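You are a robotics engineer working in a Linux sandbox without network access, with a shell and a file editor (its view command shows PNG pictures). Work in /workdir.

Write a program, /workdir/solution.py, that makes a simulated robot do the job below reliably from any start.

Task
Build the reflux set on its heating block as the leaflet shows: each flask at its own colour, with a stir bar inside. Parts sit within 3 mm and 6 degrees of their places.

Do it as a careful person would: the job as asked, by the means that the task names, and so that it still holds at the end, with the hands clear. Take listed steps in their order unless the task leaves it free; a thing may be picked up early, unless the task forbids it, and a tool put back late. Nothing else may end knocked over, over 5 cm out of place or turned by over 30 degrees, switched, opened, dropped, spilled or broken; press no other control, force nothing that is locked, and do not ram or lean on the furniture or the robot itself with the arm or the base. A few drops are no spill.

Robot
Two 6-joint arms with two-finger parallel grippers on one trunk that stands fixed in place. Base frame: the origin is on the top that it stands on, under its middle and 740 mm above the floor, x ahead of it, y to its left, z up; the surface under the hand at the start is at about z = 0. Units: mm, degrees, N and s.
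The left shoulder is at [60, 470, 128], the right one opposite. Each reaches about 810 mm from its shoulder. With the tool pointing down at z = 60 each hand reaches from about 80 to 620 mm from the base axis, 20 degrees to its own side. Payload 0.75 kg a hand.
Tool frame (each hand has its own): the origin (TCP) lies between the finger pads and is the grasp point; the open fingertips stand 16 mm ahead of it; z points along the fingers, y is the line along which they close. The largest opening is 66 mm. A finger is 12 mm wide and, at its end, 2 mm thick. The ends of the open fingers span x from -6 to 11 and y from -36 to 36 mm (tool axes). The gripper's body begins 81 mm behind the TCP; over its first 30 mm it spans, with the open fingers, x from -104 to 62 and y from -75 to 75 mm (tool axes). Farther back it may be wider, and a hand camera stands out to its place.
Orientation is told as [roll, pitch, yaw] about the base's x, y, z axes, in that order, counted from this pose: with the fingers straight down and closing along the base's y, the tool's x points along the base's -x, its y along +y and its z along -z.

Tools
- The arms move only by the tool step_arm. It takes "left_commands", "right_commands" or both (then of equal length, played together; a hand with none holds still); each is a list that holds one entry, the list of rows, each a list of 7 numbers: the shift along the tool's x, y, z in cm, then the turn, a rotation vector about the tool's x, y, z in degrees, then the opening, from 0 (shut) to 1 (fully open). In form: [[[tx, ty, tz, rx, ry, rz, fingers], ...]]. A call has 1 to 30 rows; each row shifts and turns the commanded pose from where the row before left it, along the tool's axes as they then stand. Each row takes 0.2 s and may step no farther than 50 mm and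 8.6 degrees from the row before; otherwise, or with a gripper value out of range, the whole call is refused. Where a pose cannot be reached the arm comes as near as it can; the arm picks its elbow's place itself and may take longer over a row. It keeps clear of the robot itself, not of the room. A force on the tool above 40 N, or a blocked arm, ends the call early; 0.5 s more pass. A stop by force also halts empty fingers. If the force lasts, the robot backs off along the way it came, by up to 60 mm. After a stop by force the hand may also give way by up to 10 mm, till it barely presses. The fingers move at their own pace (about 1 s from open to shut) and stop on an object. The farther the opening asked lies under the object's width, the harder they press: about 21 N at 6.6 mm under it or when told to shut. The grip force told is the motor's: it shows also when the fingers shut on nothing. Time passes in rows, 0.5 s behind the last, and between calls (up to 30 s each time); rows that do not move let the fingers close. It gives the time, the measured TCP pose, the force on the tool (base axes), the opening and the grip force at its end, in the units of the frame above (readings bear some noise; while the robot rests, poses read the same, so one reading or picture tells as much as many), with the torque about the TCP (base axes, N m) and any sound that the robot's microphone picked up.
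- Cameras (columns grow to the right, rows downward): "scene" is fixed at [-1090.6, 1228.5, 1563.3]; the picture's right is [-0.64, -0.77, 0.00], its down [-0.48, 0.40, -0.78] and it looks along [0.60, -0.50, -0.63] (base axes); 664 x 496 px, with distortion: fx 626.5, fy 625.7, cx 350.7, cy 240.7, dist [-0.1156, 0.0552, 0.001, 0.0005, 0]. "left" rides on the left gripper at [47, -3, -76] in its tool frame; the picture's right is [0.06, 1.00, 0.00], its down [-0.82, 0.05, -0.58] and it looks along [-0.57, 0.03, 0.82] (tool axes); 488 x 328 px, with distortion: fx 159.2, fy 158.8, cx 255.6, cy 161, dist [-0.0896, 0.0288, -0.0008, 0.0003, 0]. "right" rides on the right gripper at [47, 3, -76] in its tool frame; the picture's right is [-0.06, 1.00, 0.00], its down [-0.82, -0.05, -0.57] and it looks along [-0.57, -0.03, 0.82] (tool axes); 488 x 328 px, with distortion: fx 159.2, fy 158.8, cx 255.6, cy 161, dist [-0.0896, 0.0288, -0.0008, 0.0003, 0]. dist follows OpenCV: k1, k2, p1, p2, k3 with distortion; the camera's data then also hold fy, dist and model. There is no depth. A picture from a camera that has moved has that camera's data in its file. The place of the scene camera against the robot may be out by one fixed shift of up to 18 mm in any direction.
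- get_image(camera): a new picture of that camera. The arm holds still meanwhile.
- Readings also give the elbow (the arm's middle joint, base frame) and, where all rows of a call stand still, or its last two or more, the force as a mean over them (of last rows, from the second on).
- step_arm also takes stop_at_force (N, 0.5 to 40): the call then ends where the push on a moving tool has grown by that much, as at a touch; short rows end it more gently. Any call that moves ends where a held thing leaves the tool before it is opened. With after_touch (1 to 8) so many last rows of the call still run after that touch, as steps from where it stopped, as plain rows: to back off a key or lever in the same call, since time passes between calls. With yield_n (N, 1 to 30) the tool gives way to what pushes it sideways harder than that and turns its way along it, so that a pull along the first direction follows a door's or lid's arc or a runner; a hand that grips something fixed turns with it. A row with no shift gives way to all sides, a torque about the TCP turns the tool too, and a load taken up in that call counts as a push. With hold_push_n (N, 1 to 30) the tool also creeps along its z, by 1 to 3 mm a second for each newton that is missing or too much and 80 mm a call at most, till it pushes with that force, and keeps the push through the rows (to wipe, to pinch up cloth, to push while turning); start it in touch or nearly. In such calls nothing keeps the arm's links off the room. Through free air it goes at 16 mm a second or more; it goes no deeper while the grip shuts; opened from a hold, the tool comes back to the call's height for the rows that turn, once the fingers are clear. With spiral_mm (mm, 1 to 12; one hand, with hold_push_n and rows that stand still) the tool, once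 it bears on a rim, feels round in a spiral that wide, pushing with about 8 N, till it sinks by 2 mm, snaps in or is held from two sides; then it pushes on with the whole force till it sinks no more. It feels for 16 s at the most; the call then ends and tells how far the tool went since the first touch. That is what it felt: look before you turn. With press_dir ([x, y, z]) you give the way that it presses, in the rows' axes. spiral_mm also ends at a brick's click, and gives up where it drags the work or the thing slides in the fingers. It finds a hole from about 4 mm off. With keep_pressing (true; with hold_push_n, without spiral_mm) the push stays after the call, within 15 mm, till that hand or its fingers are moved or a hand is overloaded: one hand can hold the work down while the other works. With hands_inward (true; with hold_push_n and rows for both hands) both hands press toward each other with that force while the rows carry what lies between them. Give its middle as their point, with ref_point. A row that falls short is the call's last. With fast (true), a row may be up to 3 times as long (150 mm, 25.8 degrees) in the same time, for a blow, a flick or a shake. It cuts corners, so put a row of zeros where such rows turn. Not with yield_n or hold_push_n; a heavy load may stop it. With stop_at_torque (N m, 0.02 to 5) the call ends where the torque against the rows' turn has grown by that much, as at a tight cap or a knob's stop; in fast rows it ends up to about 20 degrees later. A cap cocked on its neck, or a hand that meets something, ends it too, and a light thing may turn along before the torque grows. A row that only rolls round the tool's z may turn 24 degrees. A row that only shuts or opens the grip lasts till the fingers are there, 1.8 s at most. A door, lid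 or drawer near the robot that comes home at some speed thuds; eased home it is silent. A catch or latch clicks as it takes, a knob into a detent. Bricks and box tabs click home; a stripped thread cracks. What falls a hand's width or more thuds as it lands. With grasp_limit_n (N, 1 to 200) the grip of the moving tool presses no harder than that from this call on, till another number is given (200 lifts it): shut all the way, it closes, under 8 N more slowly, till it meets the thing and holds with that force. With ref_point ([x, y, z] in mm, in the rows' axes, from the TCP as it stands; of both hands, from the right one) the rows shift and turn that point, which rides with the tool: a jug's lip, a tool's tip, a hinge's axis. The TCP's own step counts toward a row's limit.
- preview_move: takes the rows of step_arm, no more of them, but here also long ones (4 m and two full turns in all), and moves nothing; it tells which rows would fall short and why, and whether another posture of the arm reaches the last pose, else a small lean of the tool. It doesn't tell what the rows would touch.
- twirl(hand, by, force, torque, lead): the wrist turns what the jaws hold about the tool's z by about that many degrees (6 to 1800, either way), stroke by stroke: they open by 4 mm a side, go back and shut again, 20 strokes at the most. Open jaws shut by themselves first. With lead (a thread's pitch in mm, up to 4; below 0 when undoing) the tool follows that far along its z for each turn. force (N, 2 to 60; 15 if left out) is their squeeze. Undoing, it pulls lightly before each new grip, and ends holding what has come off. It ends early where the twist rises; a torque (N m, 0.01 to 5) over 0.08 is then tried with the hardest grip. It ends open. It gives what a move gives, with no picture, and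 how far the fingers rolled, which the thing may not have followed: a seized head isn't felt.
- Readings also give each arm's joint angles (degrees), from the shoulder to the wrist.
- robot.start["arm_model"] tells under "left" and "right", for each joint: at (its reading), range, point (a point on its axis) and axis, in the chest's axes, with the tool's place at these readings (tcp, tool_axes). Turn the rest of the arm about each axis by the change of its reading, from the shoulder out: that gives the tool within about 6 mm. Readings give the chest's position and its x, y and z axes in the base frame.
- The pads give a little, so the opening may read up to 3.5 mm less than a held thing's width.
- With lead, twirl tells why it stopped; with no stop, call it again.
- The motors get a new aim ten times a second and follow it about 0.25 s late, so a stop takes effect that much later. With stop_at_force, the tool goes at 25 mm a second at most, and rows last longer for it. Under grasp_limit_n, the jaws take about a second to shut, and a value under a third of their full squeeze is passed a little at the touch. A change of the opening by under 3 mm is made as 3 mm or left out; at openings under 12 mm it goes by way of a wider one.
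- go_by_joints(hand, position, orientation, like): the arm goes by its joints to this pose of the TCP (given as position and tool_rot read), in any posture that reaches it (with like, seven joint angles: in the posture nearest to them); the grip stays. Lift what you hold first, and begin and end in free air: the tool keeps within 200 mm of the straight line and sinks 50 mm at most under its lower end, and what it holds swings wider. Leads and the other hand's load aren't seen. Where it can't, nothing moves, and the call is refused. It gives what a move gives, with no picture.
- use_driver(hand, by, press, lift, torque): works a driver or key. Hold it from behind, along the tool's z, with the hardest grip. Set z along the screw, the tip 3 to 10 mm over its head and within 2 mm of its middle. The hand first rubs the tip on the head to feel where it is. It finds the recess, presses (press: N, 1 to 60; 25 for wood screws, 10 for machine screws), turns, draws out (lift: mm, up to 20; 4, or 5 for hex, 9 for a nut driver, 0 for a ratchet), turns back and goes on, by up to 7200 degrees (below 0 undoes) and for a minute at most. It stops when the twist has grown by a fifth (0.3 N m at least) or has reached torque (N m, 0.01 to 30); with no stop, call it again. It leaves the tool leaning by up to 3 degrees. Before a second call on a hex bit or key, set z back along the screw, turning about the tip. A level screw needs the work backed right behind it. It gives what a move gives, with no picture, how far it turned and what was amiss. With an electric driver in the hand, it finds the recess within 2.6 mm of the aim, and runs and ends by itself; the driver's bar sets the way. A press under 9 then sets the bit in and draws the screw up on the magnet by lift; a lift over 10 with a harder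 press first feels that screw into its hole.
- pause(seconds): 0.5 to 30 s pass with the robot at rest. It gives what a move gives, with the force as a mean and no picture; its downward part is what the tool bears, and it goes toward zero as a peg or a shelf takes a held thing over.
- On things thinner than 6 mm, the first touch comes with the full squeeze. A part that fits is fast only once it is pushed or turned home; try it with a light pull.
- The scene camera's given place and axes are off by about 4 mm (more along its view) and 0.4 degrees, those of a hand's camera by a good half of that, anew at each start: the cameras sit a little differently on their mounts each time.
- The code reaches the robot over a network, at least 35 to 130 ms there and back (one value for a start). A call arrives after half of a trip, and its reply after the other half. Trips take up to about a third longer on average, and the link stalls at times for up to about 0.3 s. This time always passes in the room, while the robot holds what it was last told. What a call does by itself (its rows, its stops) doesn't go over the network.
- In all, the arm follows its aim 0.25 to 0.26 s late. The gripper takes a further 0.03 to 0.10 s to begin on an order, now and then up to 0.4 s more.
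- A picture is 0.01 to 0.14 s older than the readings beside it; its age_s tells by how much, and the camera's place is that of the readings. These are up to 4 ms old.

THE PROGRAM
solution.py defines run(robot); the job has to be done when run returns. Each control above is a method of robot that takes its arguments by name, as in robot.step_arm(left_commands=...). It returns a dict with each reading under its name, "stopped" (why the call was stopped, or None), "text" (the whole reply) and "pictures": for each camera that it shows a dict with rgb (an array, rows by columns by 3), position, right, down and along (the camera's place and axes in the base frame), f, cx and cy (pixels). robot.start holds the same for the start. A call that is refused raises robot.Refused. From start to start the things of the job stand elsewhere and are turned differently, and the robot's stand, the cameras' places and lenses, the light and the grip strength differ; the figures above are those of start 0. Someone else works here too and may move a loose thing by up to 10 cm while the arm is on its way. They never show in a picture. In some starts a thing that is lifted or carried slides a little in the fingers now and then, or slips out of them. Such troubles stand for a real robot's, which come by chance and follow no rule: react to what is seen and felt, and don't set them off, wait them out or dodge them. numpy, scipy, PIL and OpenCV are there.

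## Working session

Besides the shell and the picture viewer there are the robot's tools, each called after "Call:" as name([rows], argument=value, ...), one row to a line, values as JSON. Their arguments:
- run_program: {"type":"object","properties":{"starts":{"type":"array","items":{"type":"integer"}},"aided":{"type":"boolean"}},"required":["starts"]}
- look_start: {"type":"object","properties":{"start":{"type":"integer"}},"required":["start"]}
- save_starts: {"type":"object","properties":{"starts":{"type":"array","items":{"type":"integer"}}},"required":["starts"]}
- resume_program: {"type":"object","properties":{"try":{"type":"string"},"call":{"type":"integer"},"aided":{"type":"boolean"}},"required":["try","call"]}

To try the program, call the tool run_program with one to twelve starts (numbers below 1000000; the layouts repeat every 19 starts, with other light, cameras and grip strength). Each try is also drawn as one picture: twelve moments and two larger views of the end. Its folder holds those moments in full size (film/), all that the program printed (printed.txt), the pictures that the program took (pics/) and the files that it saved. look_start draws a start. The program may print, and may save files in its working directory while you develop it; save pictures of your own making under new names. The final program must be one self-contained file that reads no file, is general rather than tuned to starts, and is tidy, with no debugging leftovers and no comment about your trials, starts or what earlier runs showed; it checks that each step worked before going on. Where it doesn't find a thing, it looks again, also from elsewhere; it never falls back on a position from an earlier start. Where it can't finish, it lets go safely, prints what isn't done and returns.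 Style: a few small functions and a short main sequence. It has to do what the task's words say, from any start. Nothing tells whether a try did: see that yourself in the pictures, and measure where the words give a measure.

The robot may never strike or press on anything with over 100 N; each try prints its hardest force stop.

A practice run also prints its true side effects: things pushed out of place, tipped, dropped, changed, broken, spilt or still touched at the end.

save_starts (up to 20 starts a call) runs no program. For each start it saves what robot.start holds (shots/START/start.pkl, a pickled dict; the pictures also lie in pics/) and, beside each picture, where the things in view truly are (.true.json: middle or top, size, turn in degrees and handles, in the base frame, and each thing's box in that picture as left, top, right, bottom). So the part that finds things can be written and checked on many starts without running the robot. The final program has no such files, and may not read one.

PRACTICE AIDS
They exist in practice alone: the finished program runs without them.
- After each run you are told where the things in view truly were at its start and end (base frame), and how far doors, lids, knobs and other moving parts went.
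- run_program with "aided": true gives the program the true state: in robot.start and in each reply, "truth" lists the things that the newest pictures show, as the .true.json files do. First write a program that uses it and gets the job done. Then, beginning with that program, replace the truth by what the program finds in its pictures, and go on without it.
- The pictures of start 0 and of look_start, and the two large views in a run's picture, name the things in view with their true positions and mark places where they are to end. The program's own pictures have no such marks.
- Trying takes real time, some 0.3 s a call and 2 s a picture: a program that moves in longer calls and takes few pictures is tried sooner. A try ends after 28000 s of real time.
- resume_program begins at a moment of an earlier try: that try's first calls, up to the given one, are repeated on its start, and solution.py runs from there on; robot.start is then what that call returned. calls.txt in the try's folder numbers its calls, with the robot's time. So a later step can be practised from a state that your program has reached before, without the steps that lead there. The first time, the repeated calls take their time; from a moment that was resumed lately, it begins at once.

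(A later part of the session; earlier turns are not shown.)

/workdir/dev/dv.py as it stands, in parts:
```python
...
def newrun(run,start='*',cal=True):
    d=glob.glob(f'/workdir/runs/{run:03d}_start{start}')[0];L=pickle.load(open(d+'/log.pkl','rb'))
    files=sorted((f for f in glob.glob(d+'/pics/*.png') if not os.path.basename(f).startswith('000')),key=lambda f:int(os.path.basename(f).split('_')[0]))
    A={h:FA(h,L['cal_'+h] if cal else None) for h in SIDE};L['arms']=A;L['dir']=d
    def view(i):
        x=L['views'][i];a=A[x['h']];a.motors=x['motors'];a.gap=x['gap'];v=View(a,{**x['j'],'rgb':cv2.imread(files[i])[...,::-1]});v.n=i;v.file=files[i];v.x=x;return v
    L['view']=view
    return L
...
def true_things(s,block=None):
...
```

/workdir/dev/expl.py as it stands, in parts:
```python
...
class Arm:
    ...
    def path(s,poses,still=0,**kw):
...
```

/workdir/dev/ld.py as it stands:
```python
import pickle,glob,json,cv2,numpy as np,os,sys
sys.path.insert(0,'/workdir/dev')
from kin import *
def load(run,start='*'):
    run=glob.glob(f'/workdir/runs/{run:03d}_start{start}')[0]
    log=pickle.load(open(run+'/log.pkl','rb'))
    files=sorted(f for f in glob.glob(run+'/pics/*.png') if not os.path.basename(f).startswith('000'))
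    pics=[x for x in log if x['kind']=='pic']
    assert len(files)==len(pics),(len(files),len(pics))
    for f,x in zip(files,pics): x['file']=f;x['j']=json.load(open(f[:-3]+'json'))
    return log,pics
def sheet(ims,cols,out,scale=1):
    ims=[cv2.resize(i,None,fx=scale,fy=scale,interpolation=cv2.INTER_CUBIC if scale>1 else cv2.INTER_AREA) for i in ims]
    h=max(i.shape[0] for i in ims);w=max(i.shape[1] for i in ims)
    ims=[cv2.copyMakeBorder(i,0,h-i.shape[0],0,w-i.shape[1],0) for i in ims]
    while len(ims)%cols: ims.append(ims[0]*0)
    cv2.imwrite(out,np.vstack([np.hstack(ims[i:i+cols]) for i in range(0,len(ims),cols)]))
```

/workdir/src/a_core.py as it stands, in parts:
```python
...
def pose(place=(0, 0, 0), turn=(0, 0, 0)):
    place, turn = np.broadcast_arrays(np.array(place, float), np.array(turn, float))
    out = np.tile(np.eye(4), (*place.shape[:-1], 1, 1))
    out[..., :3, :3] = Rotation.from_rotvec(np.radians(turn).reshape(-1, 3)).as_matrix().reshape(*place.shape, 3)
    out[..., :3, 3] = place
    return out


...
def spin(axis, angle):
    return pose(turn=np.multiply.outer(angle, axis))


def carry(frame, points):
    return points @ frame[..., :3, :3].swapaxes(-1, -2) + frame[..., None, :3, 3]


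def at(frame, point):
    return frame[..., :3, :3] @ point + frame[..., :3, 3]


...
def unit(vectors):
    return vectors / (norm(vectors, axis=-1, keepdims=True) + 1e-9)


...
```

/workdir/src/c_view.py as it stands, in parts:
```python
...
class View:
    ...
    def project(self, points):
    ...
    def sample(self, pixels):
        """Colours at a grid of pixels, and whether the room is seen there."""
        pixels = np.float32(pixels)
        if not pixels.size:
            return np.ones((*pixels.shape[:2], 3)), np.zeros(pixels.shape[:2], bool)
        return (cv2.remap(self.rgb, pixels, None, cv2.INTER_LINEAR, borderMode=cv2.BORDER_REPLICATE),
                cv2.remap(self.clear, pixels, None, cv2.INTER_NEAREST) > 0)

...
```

Call:
run_program(starts=[266,267,268,269,270,271,272,273,274,275,276,277])

```text
start 266: the program ran to its end; ended at 1198 s after 738 calls; force stops 0; side effects: none; picture: runs/020_start266/film.png
truly, at the start (base frame, mm): red-banded flask middle [363.0, 362.0, 34.0], turned 108.0 degrees; short stir bar middle [231.0, 376.0, 4.0], turned -156.0 degrees; air condenser middle [388.0, -200.0, 70.0], turned -96.0 degrees; guard tube middle [266.0, -178.0, 34.0], turned -111.0 degrees; blue-banded flask middle [285.0, 516.0, 34.0], turned 126.0 degrees; short stir bar middle [312.0, 271.0, 4.0], turned -27.0 degrees; air condenser middle [382.0, -255.0, 70.0], turned -96.0 degrees; guard tube middle [400.0, 67.0, 34.0], turned 143.0 degrees; green-banded flask middle [381.0, 147.0, 34.0], turned -126.0 degrees; short stir bar middle [74.0, 218.0, 4.0], turned -118.0 degrees; air condenser middle [376.0, -309.0, 70.0], turned -96.0 degrees; guard tube middle [281.0, -356.0, 34.0], turned 161.0 degrees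; dial thermometer middle [367.0, -86.0, 9.0], turned -94.0 degrees; condenser stand middle [382.0, -255.0, 15.0], turned -96.0 degrees; reflux leaflet middle [568.0, 124.0, 133.0], turned -86.0 degrees; guard tube stand middle [218.0, -240.0, 17.0], turned -90.0 degrees
truly, at the end (base frame, mm): red-banded flask middle [258.0, 131.0, 81.0], turned 93.0 degrees; air condenser middle [258.0, 131.0, 155.0], turned 17.0 degrees; guard tube middle [257.0, -6.0, 229.0], turned -159.0 degrees; blue-banded flask middle [259.0, 62.0, 81.0], turned -13.0 degrees; air condenser middle [259.0, 62.0, 155.0], turned 9.0 degrees; guard tube middle [258.0, 131.0, 229.0], turned 147.0 degrees; green-banded flask middle [258.0, -6.0, 81.0], turned -148.0 degrees; air condenser middle [257.0, -6.0, 155.0], turned -112.0 degrees; guard tube middle [259.0, 62.0, 229.0], turned -91.0 degrees; dial thermometer middle [258.0, -58.0, 69.0], turned -126.0 degrees; guard tube stand middle [218.0, -240.0, 17.0], turned -90.0 degrees; condenser stand middle [382.0, -255.0, 15.0], turned -96.0 degrees; stir bar stand middle [123.0, 216.0, 7.0], turned -116.0 degrees
The reflux set is built.

start 267: the program ran to its end; ended at 1200 s after 739 calls; force stops 0; side effects: none; picture: runs/020_start267/film.png
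truly, at the start (base frame, mm): red-banded flask middle [291.0, 271.0, 34.0], turned -98.0 degrees; short stir bar middle [309.0, 381.0, 4.0], turned 142.0 degrees; air condenser middle [284.0, -149.0, 70.0], turned -86.0 degrees; guard tube middle [72.0, -187.0, 34.0], turned 175.0 degrees; blue-banded flask middle [251.0, 366.0, 34.0], turned 98.0 degrees; short stir bar middle [12.0, 222.0, 4.0], turned -33.0 degrees; air condenser middle [288.0, -204.0, 70.0], turned -86.0 degrees; guard tube middle [320.0, -355.0, 34.0], turned -111.0 degrees; green-banded flask middle [395.0, 138.0, 34.0], turned -158.0 degrees; short stir bar middle [225.0, 216.0, 4.0], turned -98.0 degrees; air condenser middle [291.0, -259.0, 70.0], turned -86.0 degrees; guard tube middle [60.0, -257.0, 34.0], turned 18.0 degrees; dial thermometer middle [387.0, -105.0, 8.0], turned -156.0 degrees; condenser stand middle [288.0, -204.0, 15.0], turned -86.0 degrees; guard tube stand middle [168.0, -240.0, 17.0], turned -90.0 degrees; reflux leaflet middle [557.0, 55.0, 133.0], turned -90.0 degrees
truly, at the end (base frame, mm): red-banded flask middle [209.0, 130.0, 81.0], turned -96.0 degrees; air condenser middle [209.0, 130.0, 155.0], turned 23.0 degrees; guard tube middle [209.0, 130.0, 229.0], turned -132.0 degrees; blue-banded flask middle [209.0, 63.0, 81.0], turned 73.0 degrees; air condenser middle [209.0, 63.0, 155.0], turned 1.0 degrees; guard tube middle [209.0, 63.0, 229.0], turned -133.0 degrees; green-banded flask middle [208.0, -5.0, 81.0], turned -178.0 degrees; air condenser middle [208.0, -5.0, 155.0], turned -110.0 degrees; guard tube middle [208.0, -5.0, 229.0], turned 51.0 degrees; dial thermometer middle [208.0, -58.0, 69.0], turned 153.0 degrees; stir bar stand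 middle [158.0, 300.0, 7.0], turned -90.0 degrees; guard tube stand middle [168.0, -240.0, 17.0], turned -90.0 degrees; condenser stand middle [288.0, -204.0, 15.0], turned -86.0 degrees
The reflux set is built.

start 268: the program ran to its end; ended at 1202 s after 746 calls; force stops 0; side effects: none; picture: runs/020_start268/film.png
truly, at the start (base frame, mm): red-banded flask middle [362.0, 335.0, 34.0], turned -96.0 degrees; short stir bar middle [258.0, 390.0, 18.0], turned -90.0 degrees; air condenser middle [469.0, -59.0, 70.0], turned -111.0 degrees; guard tube middle [212.0, -252.0, 34.0], turned -54.0 degrees; blue-banded flask middle [438.0, 425.0, 34.0], turned -60.0 degrees; short stir bar middle [113.0, 282.0, 4.0], turned -174.0 degrees; air condenser middle [449.0, -110.0, 70.0], turned -111.0 degrees; guard tube middle [475.0, 91.0, 34.0], turned -42.0 degrees; green-banded flask middle [473.0, 174.0, 34.0], turned 73.0 degrees; short stir bar middle [156.0, 120.0, 4.0], turned 110.0 degrees; air condenser middle [429.0, -162.0, 70.0], turned -111.0 degrees; guard tube middle [241.0, -144.0, 34.0], turned 93.0 degrees; dial thermometer middle [381.0, -88.0, 9.0], turned 1.0 degrees; condenser stand middle [449.0, -110.0, 15.0], turned -111.0 degrees; guard tube stand middle [286.0, -241.0, 17.0], turned -84.0 degrees; stir bar stand middle [258.0, 350.0, 7.0], turned -90.0 degrees
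truly, at the end (base frame, mm): red-banded flask middle [309.0, 179.0, 81.0], turned -100.0 degrees; air condenser middle [309.0, 179.0, 155.0], turned 171.0 degrees; guard tube middle [309.0, 44.0, 229.0], turned -132.0 degrees; blue-banded flask middle [309.0, 113.0, 81.0], turned -73.0 degrees; air condenser middle [309.0, 44.0, 155.0], turned -71.0 degrees; guard tube middle [309.0, 179.0, 229.0], turned -71.0 degrees; green-banded flask middle [309.0, 44.0, 81.0], turned 46.0 degrees; air condenser middle [309.0, 113.0, 155.0], turned -122.0 degrees; guard tube middle [309.0, 112.0, 229.0], turned 156.0 degrees; dial thermometer middle [308.0, -8.0, 69.0], turned 84.0 degrees; stir bar stand middle [258.0, 351.0, 7.0], turned -90.0 degrees; guard tube stand middle [286.0, -241.0, 17.0], turned -84.0 degrees
The reflux set is built.

start 269: the program ran to its end; ended at 1429 s after 877 calls; force stops 0; side effects: none; picture: runs/020_start269/film.png
truly, at the start (base frame, mm): red-banded flask middle [451.0, 269.0, 34.0], turned -56.0 degrees; short stir bar middle [137.0, 324.0, 4.0], turned -168.0 degrees; air condenser middle [419.0, -150.0, 70.0], turned -121.0 degrees; guard tube middle [352.0, -327.0, 34.0], turned -28.0 degrees; blue-banded flask middle [375.0, 370.0, 34.0], turned -124.0 degrees; short stir bar middle [388.0, 234.0, 4.0], turned -89.0 degrees; air condenser middle [390.0, -197.0, 70.0], turned -121.0 degrees; guard tube middle [240.0, -306.0, 34.0], turned 110.0 degrees; green-banded flask middle [372.0, 300.0, 34.0], turned -74.0 degrees; short stir bar middle [202.0, 231.0, 4.0], turned 25.0 degrees; air condenser middle [362.0, -244.0, 70.0], turned -121.0 degrees; guard tube middle [439.0, -36.0, 34.0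], turned 134.0 degrees; dial thermometer middle [198.0, -103.0, 9.0], turned -85.0 degrees; guard tube stand middle [268.0, -190.0, 17.0], turned -90.0 degrees; condenser stand middle [390.0, -197.0, 15.0], turned -121.0 degrees; reflux leaflet middle [609.0, 42.0, 133.0], turned -87.0 degrees
truly, at the end (base frame, mm): red-banded flask middle [309.0, 181.0, 81.0], turned -93.0 degrees; air condenser middle [309.0, 43.0, 155.0], turned -73.0 degrees; guard tube middle [309.0, 181.0, 229.0], turned -93.0 degrees; blue-banded flask middle [307.0, 113.0, 81.0], turned -118.0 degrees; air condenser middle [307.0, 113.0, 155.0], turned -139.0 degrees; guard tube middle [309.0, 43.0, 229.0], turned -117.0 degrees; green-banded flask middle [309.0, 43.0, 81.0], turned -88.0 degrees; air condenser middle [309.0, 181.0, 155.0], turned -60.0 degrees; guard tube middle [307.0, 113.0, 229.0], turned 130.0 degrees; dial thermometer middle [308.0, -8.0, 69.0], turned 163.0 degrees; stir bar stand middle [258.0, 350.0, 7.0], turned -90.0 degrees; guard tube stand middle [268.0, -190.0, 17.0], turned -90.0 degrees; condenser stand middle [389.0, -199.0, 15.0], turned -121.0 degrees
Trying again, since the condenser is no longer where it was.
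The reflux set is built.

start 270: the program ran to its end; ended at 1207 s after 733 calls; force stops 0; side effects: none; picture: runs/020_start270/film.png
truly, at the start (base frame, mm): red-banded flask middle [438.0, 252.0, 34.0], turned -133.0 degrees; short stir bar middle [273.0, 441.0, 4.0], turned -135.0 degrees; air condenser middle [434.0, -134.0, 70.0], turned -88.0 degrees; guard tube middle [173.0, -282.0, 34.0], turned 162.0 degrees; blue-banded flask middle [375.0, 392.0, 34.0], turned 144.0 degrees; short stir bar middle [147.0, 347.0, 4.0], turned 174.0 degrees; air condenser middle [437.0, -189.0, 70.0], turned -88.0 degrees; guard tube middle [473.0, -13.0, 34.0], turned 149.0 degrees; green-banded flask middle [360.0, 318.0, 34.0], turned -64.0 degrees; short stir bar middle [295.0, 278.0, 4.0], turned 101.0 degrees; air condenser middle [439.0, -244.0, 70.0], turned -88.0 degrees; guard tube middle [265.0, -65.0, 34.0], turned 43.0 degrees; dial thermometer middle [302.0, -378.0, 9.0], turned -164.0 degrees; guard tube stand middle [330.0, -229.0, 17.0], turned -85.0 degrees; condenser stand middle [437.0, -189.0, 15.0], turned -88.0 degrees; stir bar stand middle [258.0, 350.0, 7.0], turned -90.0 degrees
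truly, at the end (base frame, mm): red-banded flask middle [309.0, 179.0, 81.0], turned -160.0 degrees; air condenser middle [309.0, 179.0, 155.0], turned 36.0 degrees; guard tube middle [309.0, 179.0, 229.0], turned -99.0 degrees; blue-banded flask middle [309.0, 113.0, 81.0], turned 61.0 degrees; air condenser middle [309.0, 113.0, 155.0], turned -7.0 degrees; guard tube middle [309.0, 113.0, 229.0], turned 153.0 degrees; green-banded flask middle [309.0, 44.0, 81.0], turned -51.0 degrees; air condenser middle [309.0, 44.0, 155.0], turned -98.0 degrees; guard tube middle [309.0, 44.0, 229.0], turned 42.0 degrees; dial thermometer middle [308.0, -8.0, 69.0], turned 145.0 degrees; stir bar stand middle [258.0, 350.0, 7.0], turned -90.0 degrees; guard tube stand middle [330.0, -229.0, 17.0], turned -85.0 degrees; condenser stand middle [436.0, -189.0, 15.0], turned -88.0 degrees
The reflux set is built.

start 271: the program ran to its end; ended at 1238 s after 744 calls; force stops 0; side effects: none; picture: runs/020_start271/film.png
truly, at the start (base frame, mm): red-banded flask middle [412.0, 257.0, 34.0], turned 36.0 degrees; short stir bar middle [118.0, 286.0, 4.0], turned 135.0 degrees; air condenser middle [445.0, -66.0, 70.0], turned -95.0 degrees; guard tube middle [408.0, 95.0, 34.0], turned -105.0 degrees; blue-banded flask middle [368.0, 488.0, 34.0], turned 58.0 degrees; short stir bar middle [79.0, 265.0, 4.0], turned -114.0 degrees; air condenser middle [441.0, -121.0, 70.0], turned -95.0 degrees; guard tube middle [172.0, -232.0, 34.0], turned -164.0 degrees; green-banded flask middle [336.0, 270.0, 34.0], turned 151.0 degrees; short stir bar middle [67.0, 184.0, 4.0], turned 142.0 degrees; air condenser middle [437.0, -176.0, 70.0], turned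 -95.0 degrees; guard tube middle [224.0, -69.0, 34.0], turned -115.0 degrees; dial thermometer middle [304.0, -333.0, 9.0], turned -142.0 degrees; guard tube stand middle [326.0, -193.0, 17.0], turned -102.0 degrees; condenser stand middle [441.0, -121.0, 15.0], turned -95.0 degrees; stir bar stand middle [258.0, 350.0, 7.0], turned -90.0 degrees
truly, at the end (base frame, mm): red-banded flask middle [308.0, 179.0, 81.0], turned 15.0 degrees; air condenser middle [309.0, 45.0, 155.0], turned -70.0 degrees; guard tube middle [309.0, 45.0, 229.0], turned -83.0 degrees; blue-banded flask middle [308.0, 113.0, 81.0], turned -42.0 degrees; short stir bar middle [309.0, 44.0, 63.0], turned 6.0 degrees; air condenser middle [308.0, 113.0, 155.0], turned -94.0 degrees; guard tube middle [308.0, 179.0, 229.0], turned 117.0 degrees; green-banded flask middle [309.0, 45.0, 81.0], turned 115.0 degrees; air condenser middle [308.0, 179.0, 155.0], turned -132.0 degrees; guard tube middle [308.0, 113.0, 229.0], turned -47.0 degrees; dial thermometer middle [308.0, -8.0, 69.0], turned 140.0 degrees; stir bar stand middle [258.0, 350.0, 7.0], turned -90.0 degrees; guard tube stand middle [326.0, -193.0, 17.0], turned -102.0 degrees
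The reflux set is built.

start 272: the program ran to its end; ended at 1212 s after 752 calls; force stops 0; side effects: none; picture: runs/020_start272/film.png
truly, at the start (base frame, mm): red-banded flask middle [325.0, 372.0, 34.0], turned -98.0 degrees; short stir bar middle [216.0, 366.0, 4.0], turned -21.0 degrees; air condenser middle [318.0, -169.0, 70.0], turned -94.0 degrees; guard tube middle [398.0, -279.0, 34.0], turned -104.0 degrees; blue-banded flask middle [366.0, 293.0, 34.0], turned 74.0 degrees; short stir bar middle [117.0, 223.0, 18.0], turned -94.0 degrees; air condenser middle [314.0, -224.0, 70.0], turned -94.0 degrees; guard tube middle [129.0, -322.0, 34.0], turned 139.0 degrees; green-banded flask middle [290.0, 260.0, 34.0], turned 73.0 degrees; short stir bar middle [237.0, 230.0, 4.0], turned -48.0 degrees; air condenser middle [310.0, -279.0, 70.0], turned -94.0 degrees; guard tube middle [343.0, -52.0, 34.0], turned 150.0 degrees; dial thermometer middle [401.0, -197.0, 9.0], turned 147.0 degrees; reflux leaflet middle [529.0, 116.0, 133.0], turned -97.0 degrees; condenser stand middle [314.0, -224.0, 15.0], turned -94.0 degrees; guard tube stand middle [218.0, -240.0, 17.0], turned -90.0 degrees
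truly, at the end (base frame, mm): red-banded flask middle [258.0, 131.0, 81.0], turned -94.0 degrees; air condenser middle [258.0, 131.0, 155.0], turned -4.0 degrees; guard tube middle [258.0, 131.0, 229.0], turned 19.0 degrees; blue-banded flask middle [257.0, 63.0, 81.0], turned 55.0 degrees; air condenser middle [257.0, 63.0, 155.0], turned -5.0 degrees; guard tube middle [257.0, 63.0, 229.0], turned -144.0 degrees; green-banded flask middle [258.0, -7.0, 81.0], turned 102.0 degrees; air condenser middle [258.0, -7.0, 155.0], turned -118.0 degrees; guard tube middle [258.0, -7.0, 229.0], turned 113.0 degrees; dial thermometer middle [258.0, -58.0, 69.0], turned 100.0 degrees; guard tube stand middle [218.0, -240.0, 17.0], turned -90.0 degrees; condenser stand middle [314.0, -224.0, 15.0], turned -94.0 degrees; stir bar stand middle [117.0, 225.0, 7.0], turned -94.0 degrees
The reflux set is built.

start 273: the program ran to its end; ended at 1274 s after 795 calls; force stops 0; side effects: none; picture: runs/020_start273/film.png
truly, at the start (base frame, mm): red-banded flask middle [402.0, 303.0, 34.0], turned -85.0 degrees; short stir bar middle [150.0, 351.0, 4.0], turned 23.0 degrees; air condenser middle [362.0, -209.0, 70.0], turned -79.0 degrees; guard tube middle [182.0, -242.0, 34.0], turned -40.0 degrees; blue-banded flask middle [230.0, 397.0, 34.0], turned 96.0 degrees; short stir bar middle [168.0, 214.0, 18.0], turned -72.0 degrees; air condenser middle [373.0, -263.0, 70.0], turned -79.0 degrees; guard tube middle [278.0, -156.0, 34.0], turned 159.0 degrees; green-banded flask middle [414.0, 156.0, 34.0], turned 34.0 degrees; short stir bar middle [412.0, 79.0, 4.0], turned -33.0 degrees; air condenser middle [383.0, -317.0, 70.0], turned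 -79.0 degrees; guard tube middle [448.0, -223.0, 34.0], turned 163.0 degrees; dial thermometer middle [484.0, -175.0, 9.0], turned -89.0 degrees; condenser stand middle [373.0, -263.0, 15.0], turned -79.0 degrees; guard tube stand middle [268.0, -290.0, 17.0], turned -90.0 degrees; stir bar stand middle [168.0, 214.0, 7.0], turned -72.0 degrees
truly, at the end (base frame, mm): red-banded flask middle [308.0, 80.0, 81.0], turned -97.0 degrees; air condenser middle [308.0, 80.0, 155.0], turned -12.0 degrees; guard tube middle [309.0, 80.0, 229.0], turned -125.0 degrees; blue-banded flask middle [309.0, 11.0, 81.0], turned -29.0 degrees; air condenser middle [309.0, -56.0, 155.0], turned 8.0 degrees; guard tube middle [309.0, -57.0, 229.0], turned 156.0 degrees; green-banded flask middle [309.0, -56.0, 81.0], turned 30.0 degrees; air condenser middle [309.0, 12.0, 155.0], turned -82.0 degrees; guard tube middle [309.0, 12.0, 229.0], turned -135.0 degrees; dial thermometer middle [308.0, -108.0, 69.0], turned 100.0 degrees; guard tube stand middle [268.0, -290.0, 17.0], turned -90.0 degrees; condenser stand middle [373.0, -263.0, 15.0], turned -79.0 degrees; stir bar stand middle [167.0, 216.0, 7.0], turned -72.0 degrees
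The reflux set is built.

start 274: the program ran to its end; ended at 1280 s after 762 calls; force stops 0; side effects: none; picture: runs/020_start274/film.png
truly, at the start (base frame, mm): red-banded flask middle [360.0, 284.0, 34.0], turned -63.0 degrees; short stir bar middle [219.0, 329.0, 4.0], turned -176.0 degrees; air condenser middle [258.0, -169.0, 70.0], turned -78.0 degrees; guard tube middle [-38.0, -134.0, 11.0], turned 104.0 degrees; blue-banded flask middle [278.0, 342.0, 34.0], turned -85.0 degrees; short stir bar middle [236.0, 215.0, 4.0], turned -123.0 degrees; air condenser middle [270.0, -223.0, 70.0], turned -78.0 degrees; guard tube middle [339.0, -66.0, 34.0], turned 33.0 degrees; green-banded flask middle [368.0, 90.0, 34.0], turned -119.0 degrees; short stir bar middle [75.0, 198.0, 4.0], turned -168.0 degrees; air condenser middle [281.0, -277.0, 70.0], turned -78.0 degrees; guard tube middle [350.0, -166.0, 34.0], turned 2.0 degrees; dial thermometer middle [323.0, -346.0, 9.0], turned -12.0 degrees; condenser stand middle [270.0, -223.0, 15.0], turned -78.0 degrees; reflux leaflet middle [546.0, 1.0, 133.0], turned -86.0 degrees; guard tube stand middle [54.0, -200.0, 17.0], turned -76.0 degrees
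truly, at the end (base frame, mm): red-banded flask middle [209.0, 131.0, 81.0], turned -92.0 degrees; air condenser middle [209.0, 131.0, 155.0], turned 15.0 degrees; guard tube middle [209.0, -6.0, 229.0], turned -128.0 degrees; blue-banded flask middle [208.0, 62.0, 81.0], turned 176.0 degrees; air condenser middle [208.0, 62.0, 155.0], turned 10.0 degrees; guard tube middle [208.0, 61.0, 229.0], turned 32.0 degrees; green-banded flask middle [209.0, -5.0, 81.0], turned -149.0 degrees; short stir bar middle [202.0, 127.0, 54.0], turned -4.0 degrees; air condenser middle [209.0, -5.0, 155.0], turned -105.0 degrees; guard tube middle [209.0, 131.0, 229.0], turned 92.0 degrees; dial thermometer middle [208.0, -58.0, 69.0], turned 143.0 degrees; stir bar stand middle [158.0, 300.0, 7.0], turned -90.0 degrees; condenser stand middle [270.0, -224.0, 15.0], turned -78.0 degrees; guard tube stand middle [54.0, -200.0, 17.0], turned -76.0 degrees
The reflux set is built.

start 275: the program ran to its end; ended at 1198 s after 738 calls; force stops 0; side effects: none; picture: runs/020_start275/film.png
truly, at the start (base frame, mm): red-banded flask middle [322.0, 360.0, 34.0], turned 18.0 degrees; short stir bar middle [251.0, 409.0, 4.0], turned -176.0 degrees; air condenser middle [431.0, -79.0, 70.0], turned -107.0 degrees; guard tube middle [365.0, 75.0, 34.0], turned 107.0 degrees; blue-banded flask middle [440.0, 383.0, 34.0], turned 84.0 degrees; short stir bar middle [298.0, 294.0, 4.0], turned -56.0 degrees; air condenser middle [416.0, -132.0, 70.0], turned -107.0 degrees; guard tube middle [178.0, -376.0, 34.0], turned -61.0 degrees; green-banded flask middle [360.0, 234.0, 34.0], turned 23.0 degrees; short stir bar middle [301.0, 230.0, 4.0], turned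 -31.0 degrees; air condenser middle [400.0, -185.0, 70.0], turned -107.0 degrees; guard tube middle [146.0, -140.0, 34.0], turned 62.0 degrees; dial thermometer middle [238.0, -390.0, 8.0], turned -91.0 degrees; condenser stand middle [416.0, -132.0, 15.0], turned -107.0 degrees; guard tube stand middle [218.0, -240.0, 17.0], turned -90.0 degrees; stir bar stand middle [208.0, 300.0, 7.0], turned -90.0 degrees
truly, at the end (base frame, mm): red-banded flask middle [259.0, 130.0, 81.0], turned 23.0 degrees; air condenser middle [259.0, -6.0, 155.0], turned -69.0 degrees; guard tube middle [259.0, 62.0, 229.0], turned 121.0 degrees; blue-banded flask middle [259.0, 62.0, 81.0], turned -2.0 degrees; air condenser middle [259.0, 62.0, 155.0], turned -75.0 degrees; guard tube middle [259.0, -6.0, 229.0], turned 73.0 degrees; green-banded flask middle [259.0, -6.0, 81.0], turned -35.0 degrees; air condenser middle [259.0, 130.0, 155.0], turned -129.0 degrees; guard tube middle [259.0, 130.0, 229.0], turned 111.0 degrees; dial thermometer middle [258.0, -58.0, 69.0], turned 178.0 degrees; stir bar stand middle [208.0, 300.0, 7.0], turned -90.0 degrees; guard tube stand middle [218.0, -240.0, 17.0], turned -90.0 degrees; condenser stand middle [416.0, -132.0, 15.0], turned -107.0 degrees
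The reflux set is built.

start 276: the program ran to its end; ended at 1257 s after 740 calls; force stops 0; side effects: none; picture: runs/020_start276/film.png
truly, at the start (base frame, mm): red-banded flask middle [336.0, 317.0, 34.0], turned 175.0 degrees; short stir bar middle [166.0, 190.0, 4.0], turned -47.0 degrees; air condenser middle [368.0, -263.0, 70.0], turned -65.0 degrees; guard tube middle [410.0, 79.0, 34.0], turned -55.0 degrees; blue-banded flask middle [538.0, 321.0, 34.0], turned -145.0 degrees; short stir bar middle [185.0, 314.0, 4.0], turned 37.0 degrees; air condenser middle [391.0, -313.0, 70.0], turned -65.0 degrees; guard tube middle [400.0, -58.0, 34.0], turned -11.0 degrees; green-banded flask middle [505.0, 192.0, 34.0], turned -170.0 degrees; short stir bar middle [419.0, 125.0, 4.0], turned 93.0 degrees; air condenser middle [414.0, -363.0, 70.0], turned -65.0 degrees; guard tube middle [67.0, -259.0, 34.0], turned -5.0 degrees; dial thermometer middle [98.0, -115.0, 9.0], turned 2.0 degrees; guard tube stand middle [140.0, -175.0, 17.0], turned -120.0 degrees; condenser stand middle [391.0, -313.0, 15.0], turned -65.0 degrees; stir bar stand middle [258.0, 250.0, 7.0], turned -90.0 degrees
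truly, at the end (base frame, mm): red-banded flask middle [309.0, 79.0, 81.0], turned -167.0 degrees; air condenser middle [309.0, 13.0, 155.0], turned -3.0 degrees; guard tube middle [309.0, 80.0, 229.0], turned -67.0 degrees; blue-banded flask middle [309.0, 12.0, 81.0], turned 145.0 degrees; air condenser middle [309.0, -56.0, 155.0], turned -58.0 degrees; guard tube middle [309.0, -56.0, 229.0], turned -5.0 degrees; green-banded flask middle [309.0, -56.0, 81.0], turned 157.0 degrees; air condenser middle [309.0, 80.0, 155.0], turned -77.0 degrees; guard tube middle [309.0, 12.0, 229.0], turned -125.0 degrees; dial thermometer middle [308.0, -108.0, 69.0], turned -149.0 degrees; condenser stand middle [391.0, -313.0, 15.0], turned -65.0 degrees; stir bar stand middle [258.0, 250.0, 7.0], turned -90.0 degrees; guard tube stand middle [140.0, -175.0, 17.0], turned -120.0 degrees
The reflux set is built.

start 277: the program ran to its end; ended at 1201 s after 723 calls; force stops 0; side effects: none; picture: runs/020_start277/film.png
truly, at the start (base frame, mm): red-banded flask middle [479.0, 283.0, 34.0], turned -118.0 degrees; short stir bar middle [146.0, 282.0, 4.0], turned -85.0 degrees; air condenser middle [374.0, -104.0, 70.0], turned -102.0 degrees; guard tube middle [451.0, 43.0, 34.0], turned 114.0 degrees; blue-banded flask middle [266.0, 486.0, 34.0], turned -55.0 degrees; short stir bar middle [75.0, 272.0, 4.0], turned -16.0 degrees; air condenser middle [362.0, -158.0, 70.0], turned -102.0 degrees; guard tube middle [105.0, -70.0, 11.0], turned 96.0 degrees; green-banded flask middle [407.0, 239.0, 34.0], turned 91.0 degrees; short stir bar middle [186.0, 238.0, 4.0], turned 118.0 degrees; air condenser middle [351.0, -211.0, 70.0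], turned -102.0 degrees; guard tube middle [272.0, -307.0, 34.0], turned -23.0 degrees; dial thermometer middle [454.0, -215.0, 8.0], turned 7.0 degrees; condenser stand middle [362.0, -158.0, 15.0], turned -102.0 degrees; guard tube stand middle [168.0, -148.0, 17.0], turned -99.0 degrees; stir bar stand middle [258.0, 350.0, 7.0], turned -90.0 degrees
truly, at the end (base frame, mm): red-banded flask middle [309.0, 180.0, 81.0], turned -156.0 degrees; air condenser middle [309.0, 180.0, 155.0], turned -156.0 degrees; guard tube middle [309.0, 180.0, 229.0], turned 97.0 degrees; blue-banded flask middle [309.0, 112.0, 81.0], turned 169.0 degrees; air condenser middle [307.0, 44.0, 155.0], turned -52.0 degrees; guard tube middle [307.0, 44.0, 229.0], turned 8.0 degrees; green-banded flask middle [307.0, 44.0, 81.0], turned 41.0 degrees; air condenser middle [309.0, 112.0, 155.0], turned -130.0 degrees; guard tube middle [309.0, 112.0, 229.0], turned 84.0 degrees; dial thermometer middle [308.0, -8.0, 69.0], turned 141.0 degrees; stir bar stand middle [258.0, 350.0, 7.0], turned -90.0 degrees; condenser stand middle [362.0, -158.0, 15.0], turned -102.0 degrees; guard tube stand middle [168.0, -148.0, 17.0], turned -99.0 degrees
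The reflux set is built.
```

View /workdir/runs/020_start271/film.png

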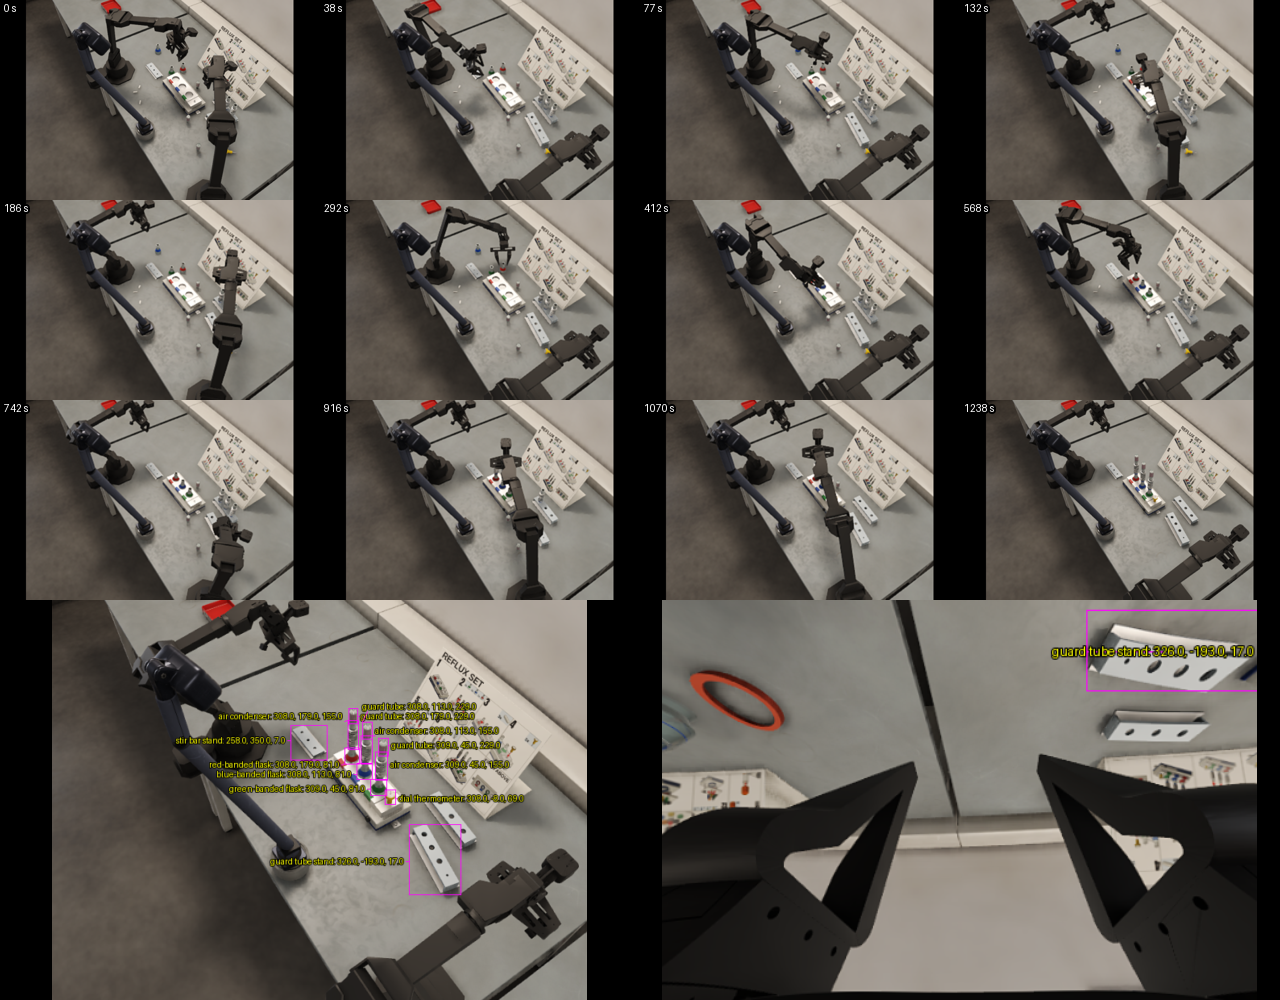

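```bash
cd /workdir; ls runs/020_start271 runs/020_start271/film; ls start0 start0/pics
```

```text
runs/020_start271:
calls.txt
film
film.png
pics
printed.txt
solution.py

runs/020_start271/film:
00_0s.png
01_38s.png
02_77s.png
03_132s.png
04_186s.png
05_292s.png
06_412s.png
07_568s.png
08_742s.png
09_916s.png
10_1070s.png
11_1238s.png
start0:
pics

start0/pics:
000_left.json
000_left.png
000_right.json
000_right.png
000_scene.json
000_scene.png
```

```bash
cd /workdir/dev && ls ../runs/020_start271/pics | head -8; cat ../runs/020_start271/pics/005_*.json; cat > necks.py <<'E'
"contact sheet of the last down-the-neck picture of each flask in an unaided run"
import sys,glob,json,os,cv2,numpy as np
B=json.load(open('blocks.json'));rows=[]
W={0:(258,63),1:(208,63),2:(308,113),3:(308,113),4:(308,113),5:(308,113),6:(258,63),7:(308,13),8:(208,63),9:(258,63),10:(308,13),11:(308,113),14:(258,63),16:(308,113),17:(208,63)}
for d in sorted(glob.glob('/workdir/runs/%03d_start*'%int(sys.argv[1]))):
    s=int(d.split('start')[1]);J=sorted(glob.glob(d+'/pics/*.json'),key=lambda f:int(os.path.basename(f).split('_')[0]));C=[]
    for f in J:
        j=json.load(open(f));p=np.array(j['position']);a=np.array(j['along'])
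        up=np.array(j['down'])
        if 'scene' not in f and 225<p[2]<280 and -.93<a[2]<-.68 and abs(j['right'][2])<.16: C.append((f,j,p))
    rows.append((s,C));print(s,B[str(s%19)] if isinstance(B,dict) else B[s%19],[(os.path.basename(f)[:3],*p.round().astype(int).tolist()) for f,j,p in C if 90<int(os.path.basename(f)[:3])<150][:12])
E
python3 necks.py 20 | cut -c1-330 | head -4
```

```text
000_left.json
000_left.png
000_right.json
000_right.png
000_scene.json
000_scene.png
006_left.json
006_left.png
266 [275.0, 68.0, 62.0] [('135', 264, -104, 268)]
267 [204.0, 73.0, 62.0] [('092', 209, 118, 266), ('125', 351, -72, 266), ('144', 254, -490, 267)]
268 [305.0, 114.0, 62.0] [('128', 272, -112, 265), ('144', 250, -494, 269)]
269 [308.0, 102.0, 62.0] []cat: '../runs/020_start271/pics/005_*.json': No such file or directory
```

View /workdir/start0/pics/000_scene.png

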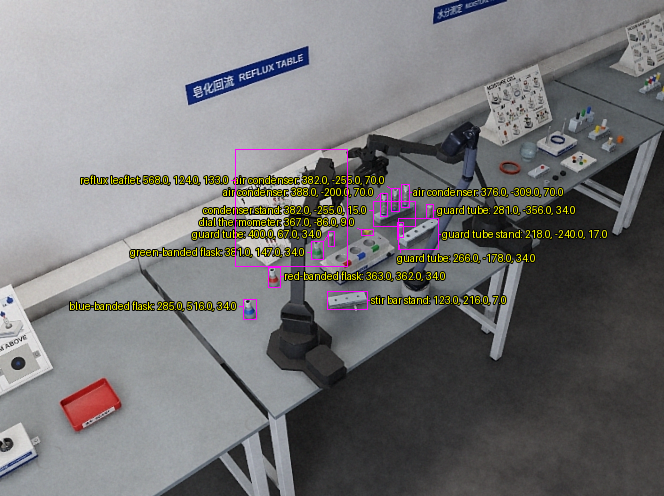

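```bash
cd /workdir/dev && cat > necks.py <<'E'
"contact sheet of the last down-the-neck picture of each flask in an unaided run"
import sys,glob,json,os,cv2,numpy as np
B=json.load(open('blocks.json'));rows=[]
for d in sorted(glob.glob('/workdir/runs/%03d_start*'%int(sys.argv[1]))):
    s=int(d.split('start')[1]);J=sorted(glob.glob(d+'/pics/*.json'),key=lambda f:int(os.path.basename(f).split('_')[0]))
    b=B[str(s%19)] if isinstance(B,dict) else B[s%19];bx,by=np.round((b[0]-8)/50)*50+8,np.round((b[1]-13)/50)*50+13;C={}
    for f in J:
        j=json.load(open(f));p=np.array(j['position']);a=np.array(j['along']);n=int(os.path.basename(f).split('_')[0])
        for k,y in enumerate((68,0,-68)):
            w=np.array([bx,by+y,115.])
            if 'scene' not in f and n>230 and 225<p[2]<285 and np.hypot(*(p-w)[:2])<30 and -.9<a[2]<-.6 and (k not in C or n-C[k][0]<6): C[k]=(n,f,j,w)
    row=[]
    for k in range(3):
        t=np.zeros((150,150,3),np.uint8)
        if k in C:
            n,f,j,w=C[k];l=np.array([j['right'],j['down'],j['along']])@(w-j['position']);x=l[:2]/l[2];r=x@x;x=x*(1+j['dist'][0]*r+j['dist'][1]*r*r)*j['f']+(j['cx'],j['cy'])
            t=cv2.resize(cv2.getRectSubPix(cv2.imread(f[:-4]+'png'),(56,56),tuple(map(float,x))),(150,150),interpolation=cv2.INTER_CUBIC)
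        cv2.putText(t,str(s),(2,12),0,.45,(0,255,255));row.append(t)
    rows.append(np.hstack(row+[np.zeros((150,10,3),np.uint8)]))
rows+=[rows[0]*0]*(-len(rows)%3)
cv2.imwrite('/tmp/necks.png',np.vstack([np.hstack(rows[i:i+3]) for i in range(0,len(rows),3)]))
E
python3 necks.py 20
```

```text
(no output)
```

View /tmp/necks.png

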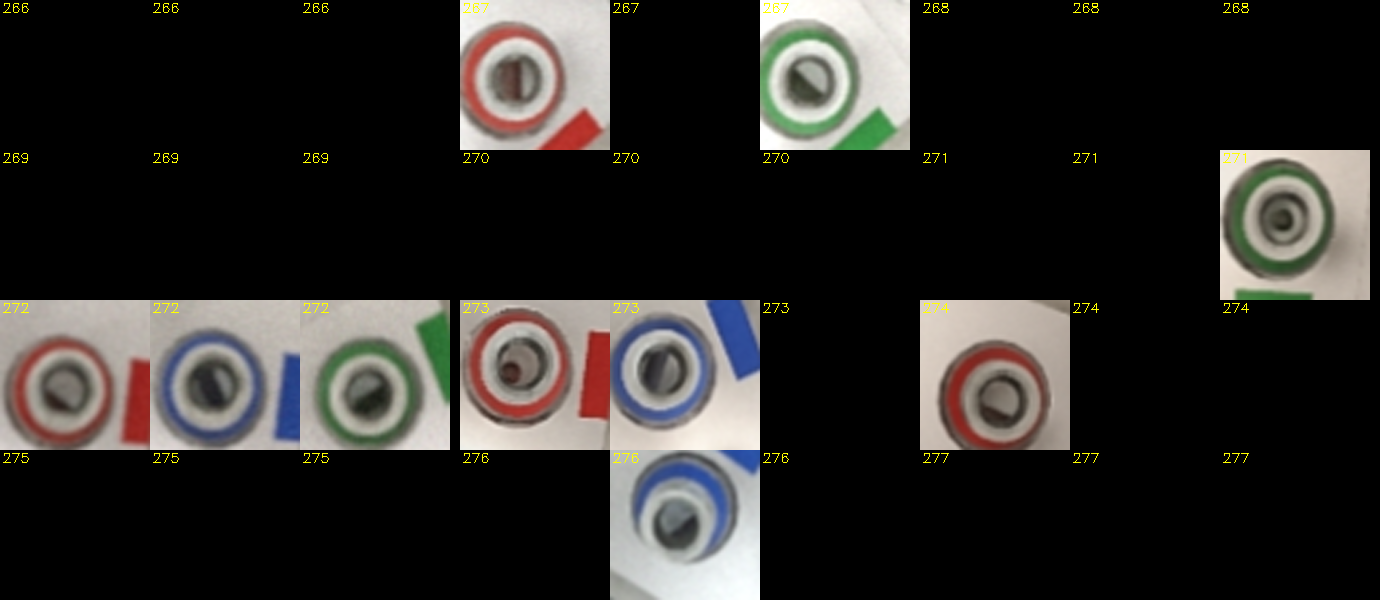

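```bash
cd /workdir/dev && sed -i 's/-.9<a\[2\]<-.6/-.96<a[2]<-.6/' necks.py && python3 necks.py 20
```

```text
(no output)
```

View /tmp/necks.png

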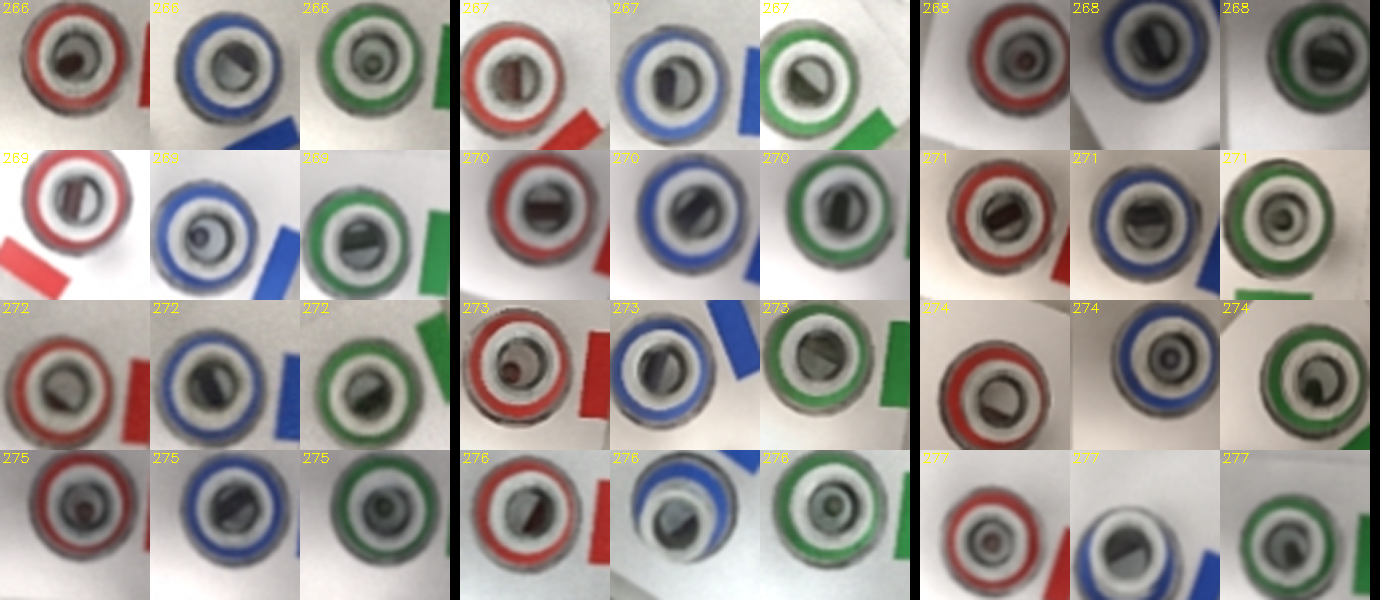

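```bash
cd /workdir && ls runs | head -20; ls *.png /tmp/*leaf* 2>/dev/null; cat > dev/leaf.py <<'E'
from dv import *
best=[]
for run,s in [(19,x) for x in (248,253,255,256,264,258,257,261)]:
    L=newrun(run,s);F=dict(true_things(s,L['block']))['reflux leaflet']@spin(Z,180)@pose((-96,0,-133))@pose((0,0,4),29*Y)
    c=at(F,(0,0,150))
    for i,x in enumerate(L['views']):
        p=np.array(x['j']['position']);a=np.array(x['j']['along']);d=c-p
        if unit(d)@a>.6: best.append((norm(d),run,s,i,F))
best.sort(key=lambda b:b[0]);print([b[:4] for b in best[:10]])
out=[]
for b in best[:4]:
    v=newrun(b[1],b[2])['view'](b[3]);z,y=np.meshgrid(np.arange(300,0,-.7),np.arange(215,-215,-.7),indexing='ij')
    im,cl=v.sample(v.project(carry(b[4],np.stack([0*y,y,z],-1))));out.append(np.uint8(np.clip(im[...,::-1]*120,0,255)))
cv2.imwrite('/tmp/leaf.png',np.vstack([np.hstack(out[:2]),np.hstack(out[2:])]))
E
cd dev; python3 leaf.py
```

```text
002_start1
003_start1
005_start12
005_start3
005_start9
006_start3
007_start3
008_start12
008_start3
009_start12
010_start190
010_start191
010_start192
010_start193
010_start194
010_start195
010_start196
010_start197
010_start198
010_start199
[(np.float64(133.58743984659876), 19, 253, 73), (np.float64(153.5855933583876), 19, 253, 183), (np.float64(154.85023375721147), 19, 253, 181), (np.float64(183.37260881812554), 19, 253, 18), (np.float64(212.0384634055414), 19, 253, 74), (np.float64(214.0271726458139), 19, 253, 16), (np.float64(215.74634709776396), 19, 256, 99), (np.float64(223.50200582626204), 19, 261, 121), (np.float64(230.09107367994207), 19, 261, 225), (np.float64(230.53513989837148), 19, 258, 189)]
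```

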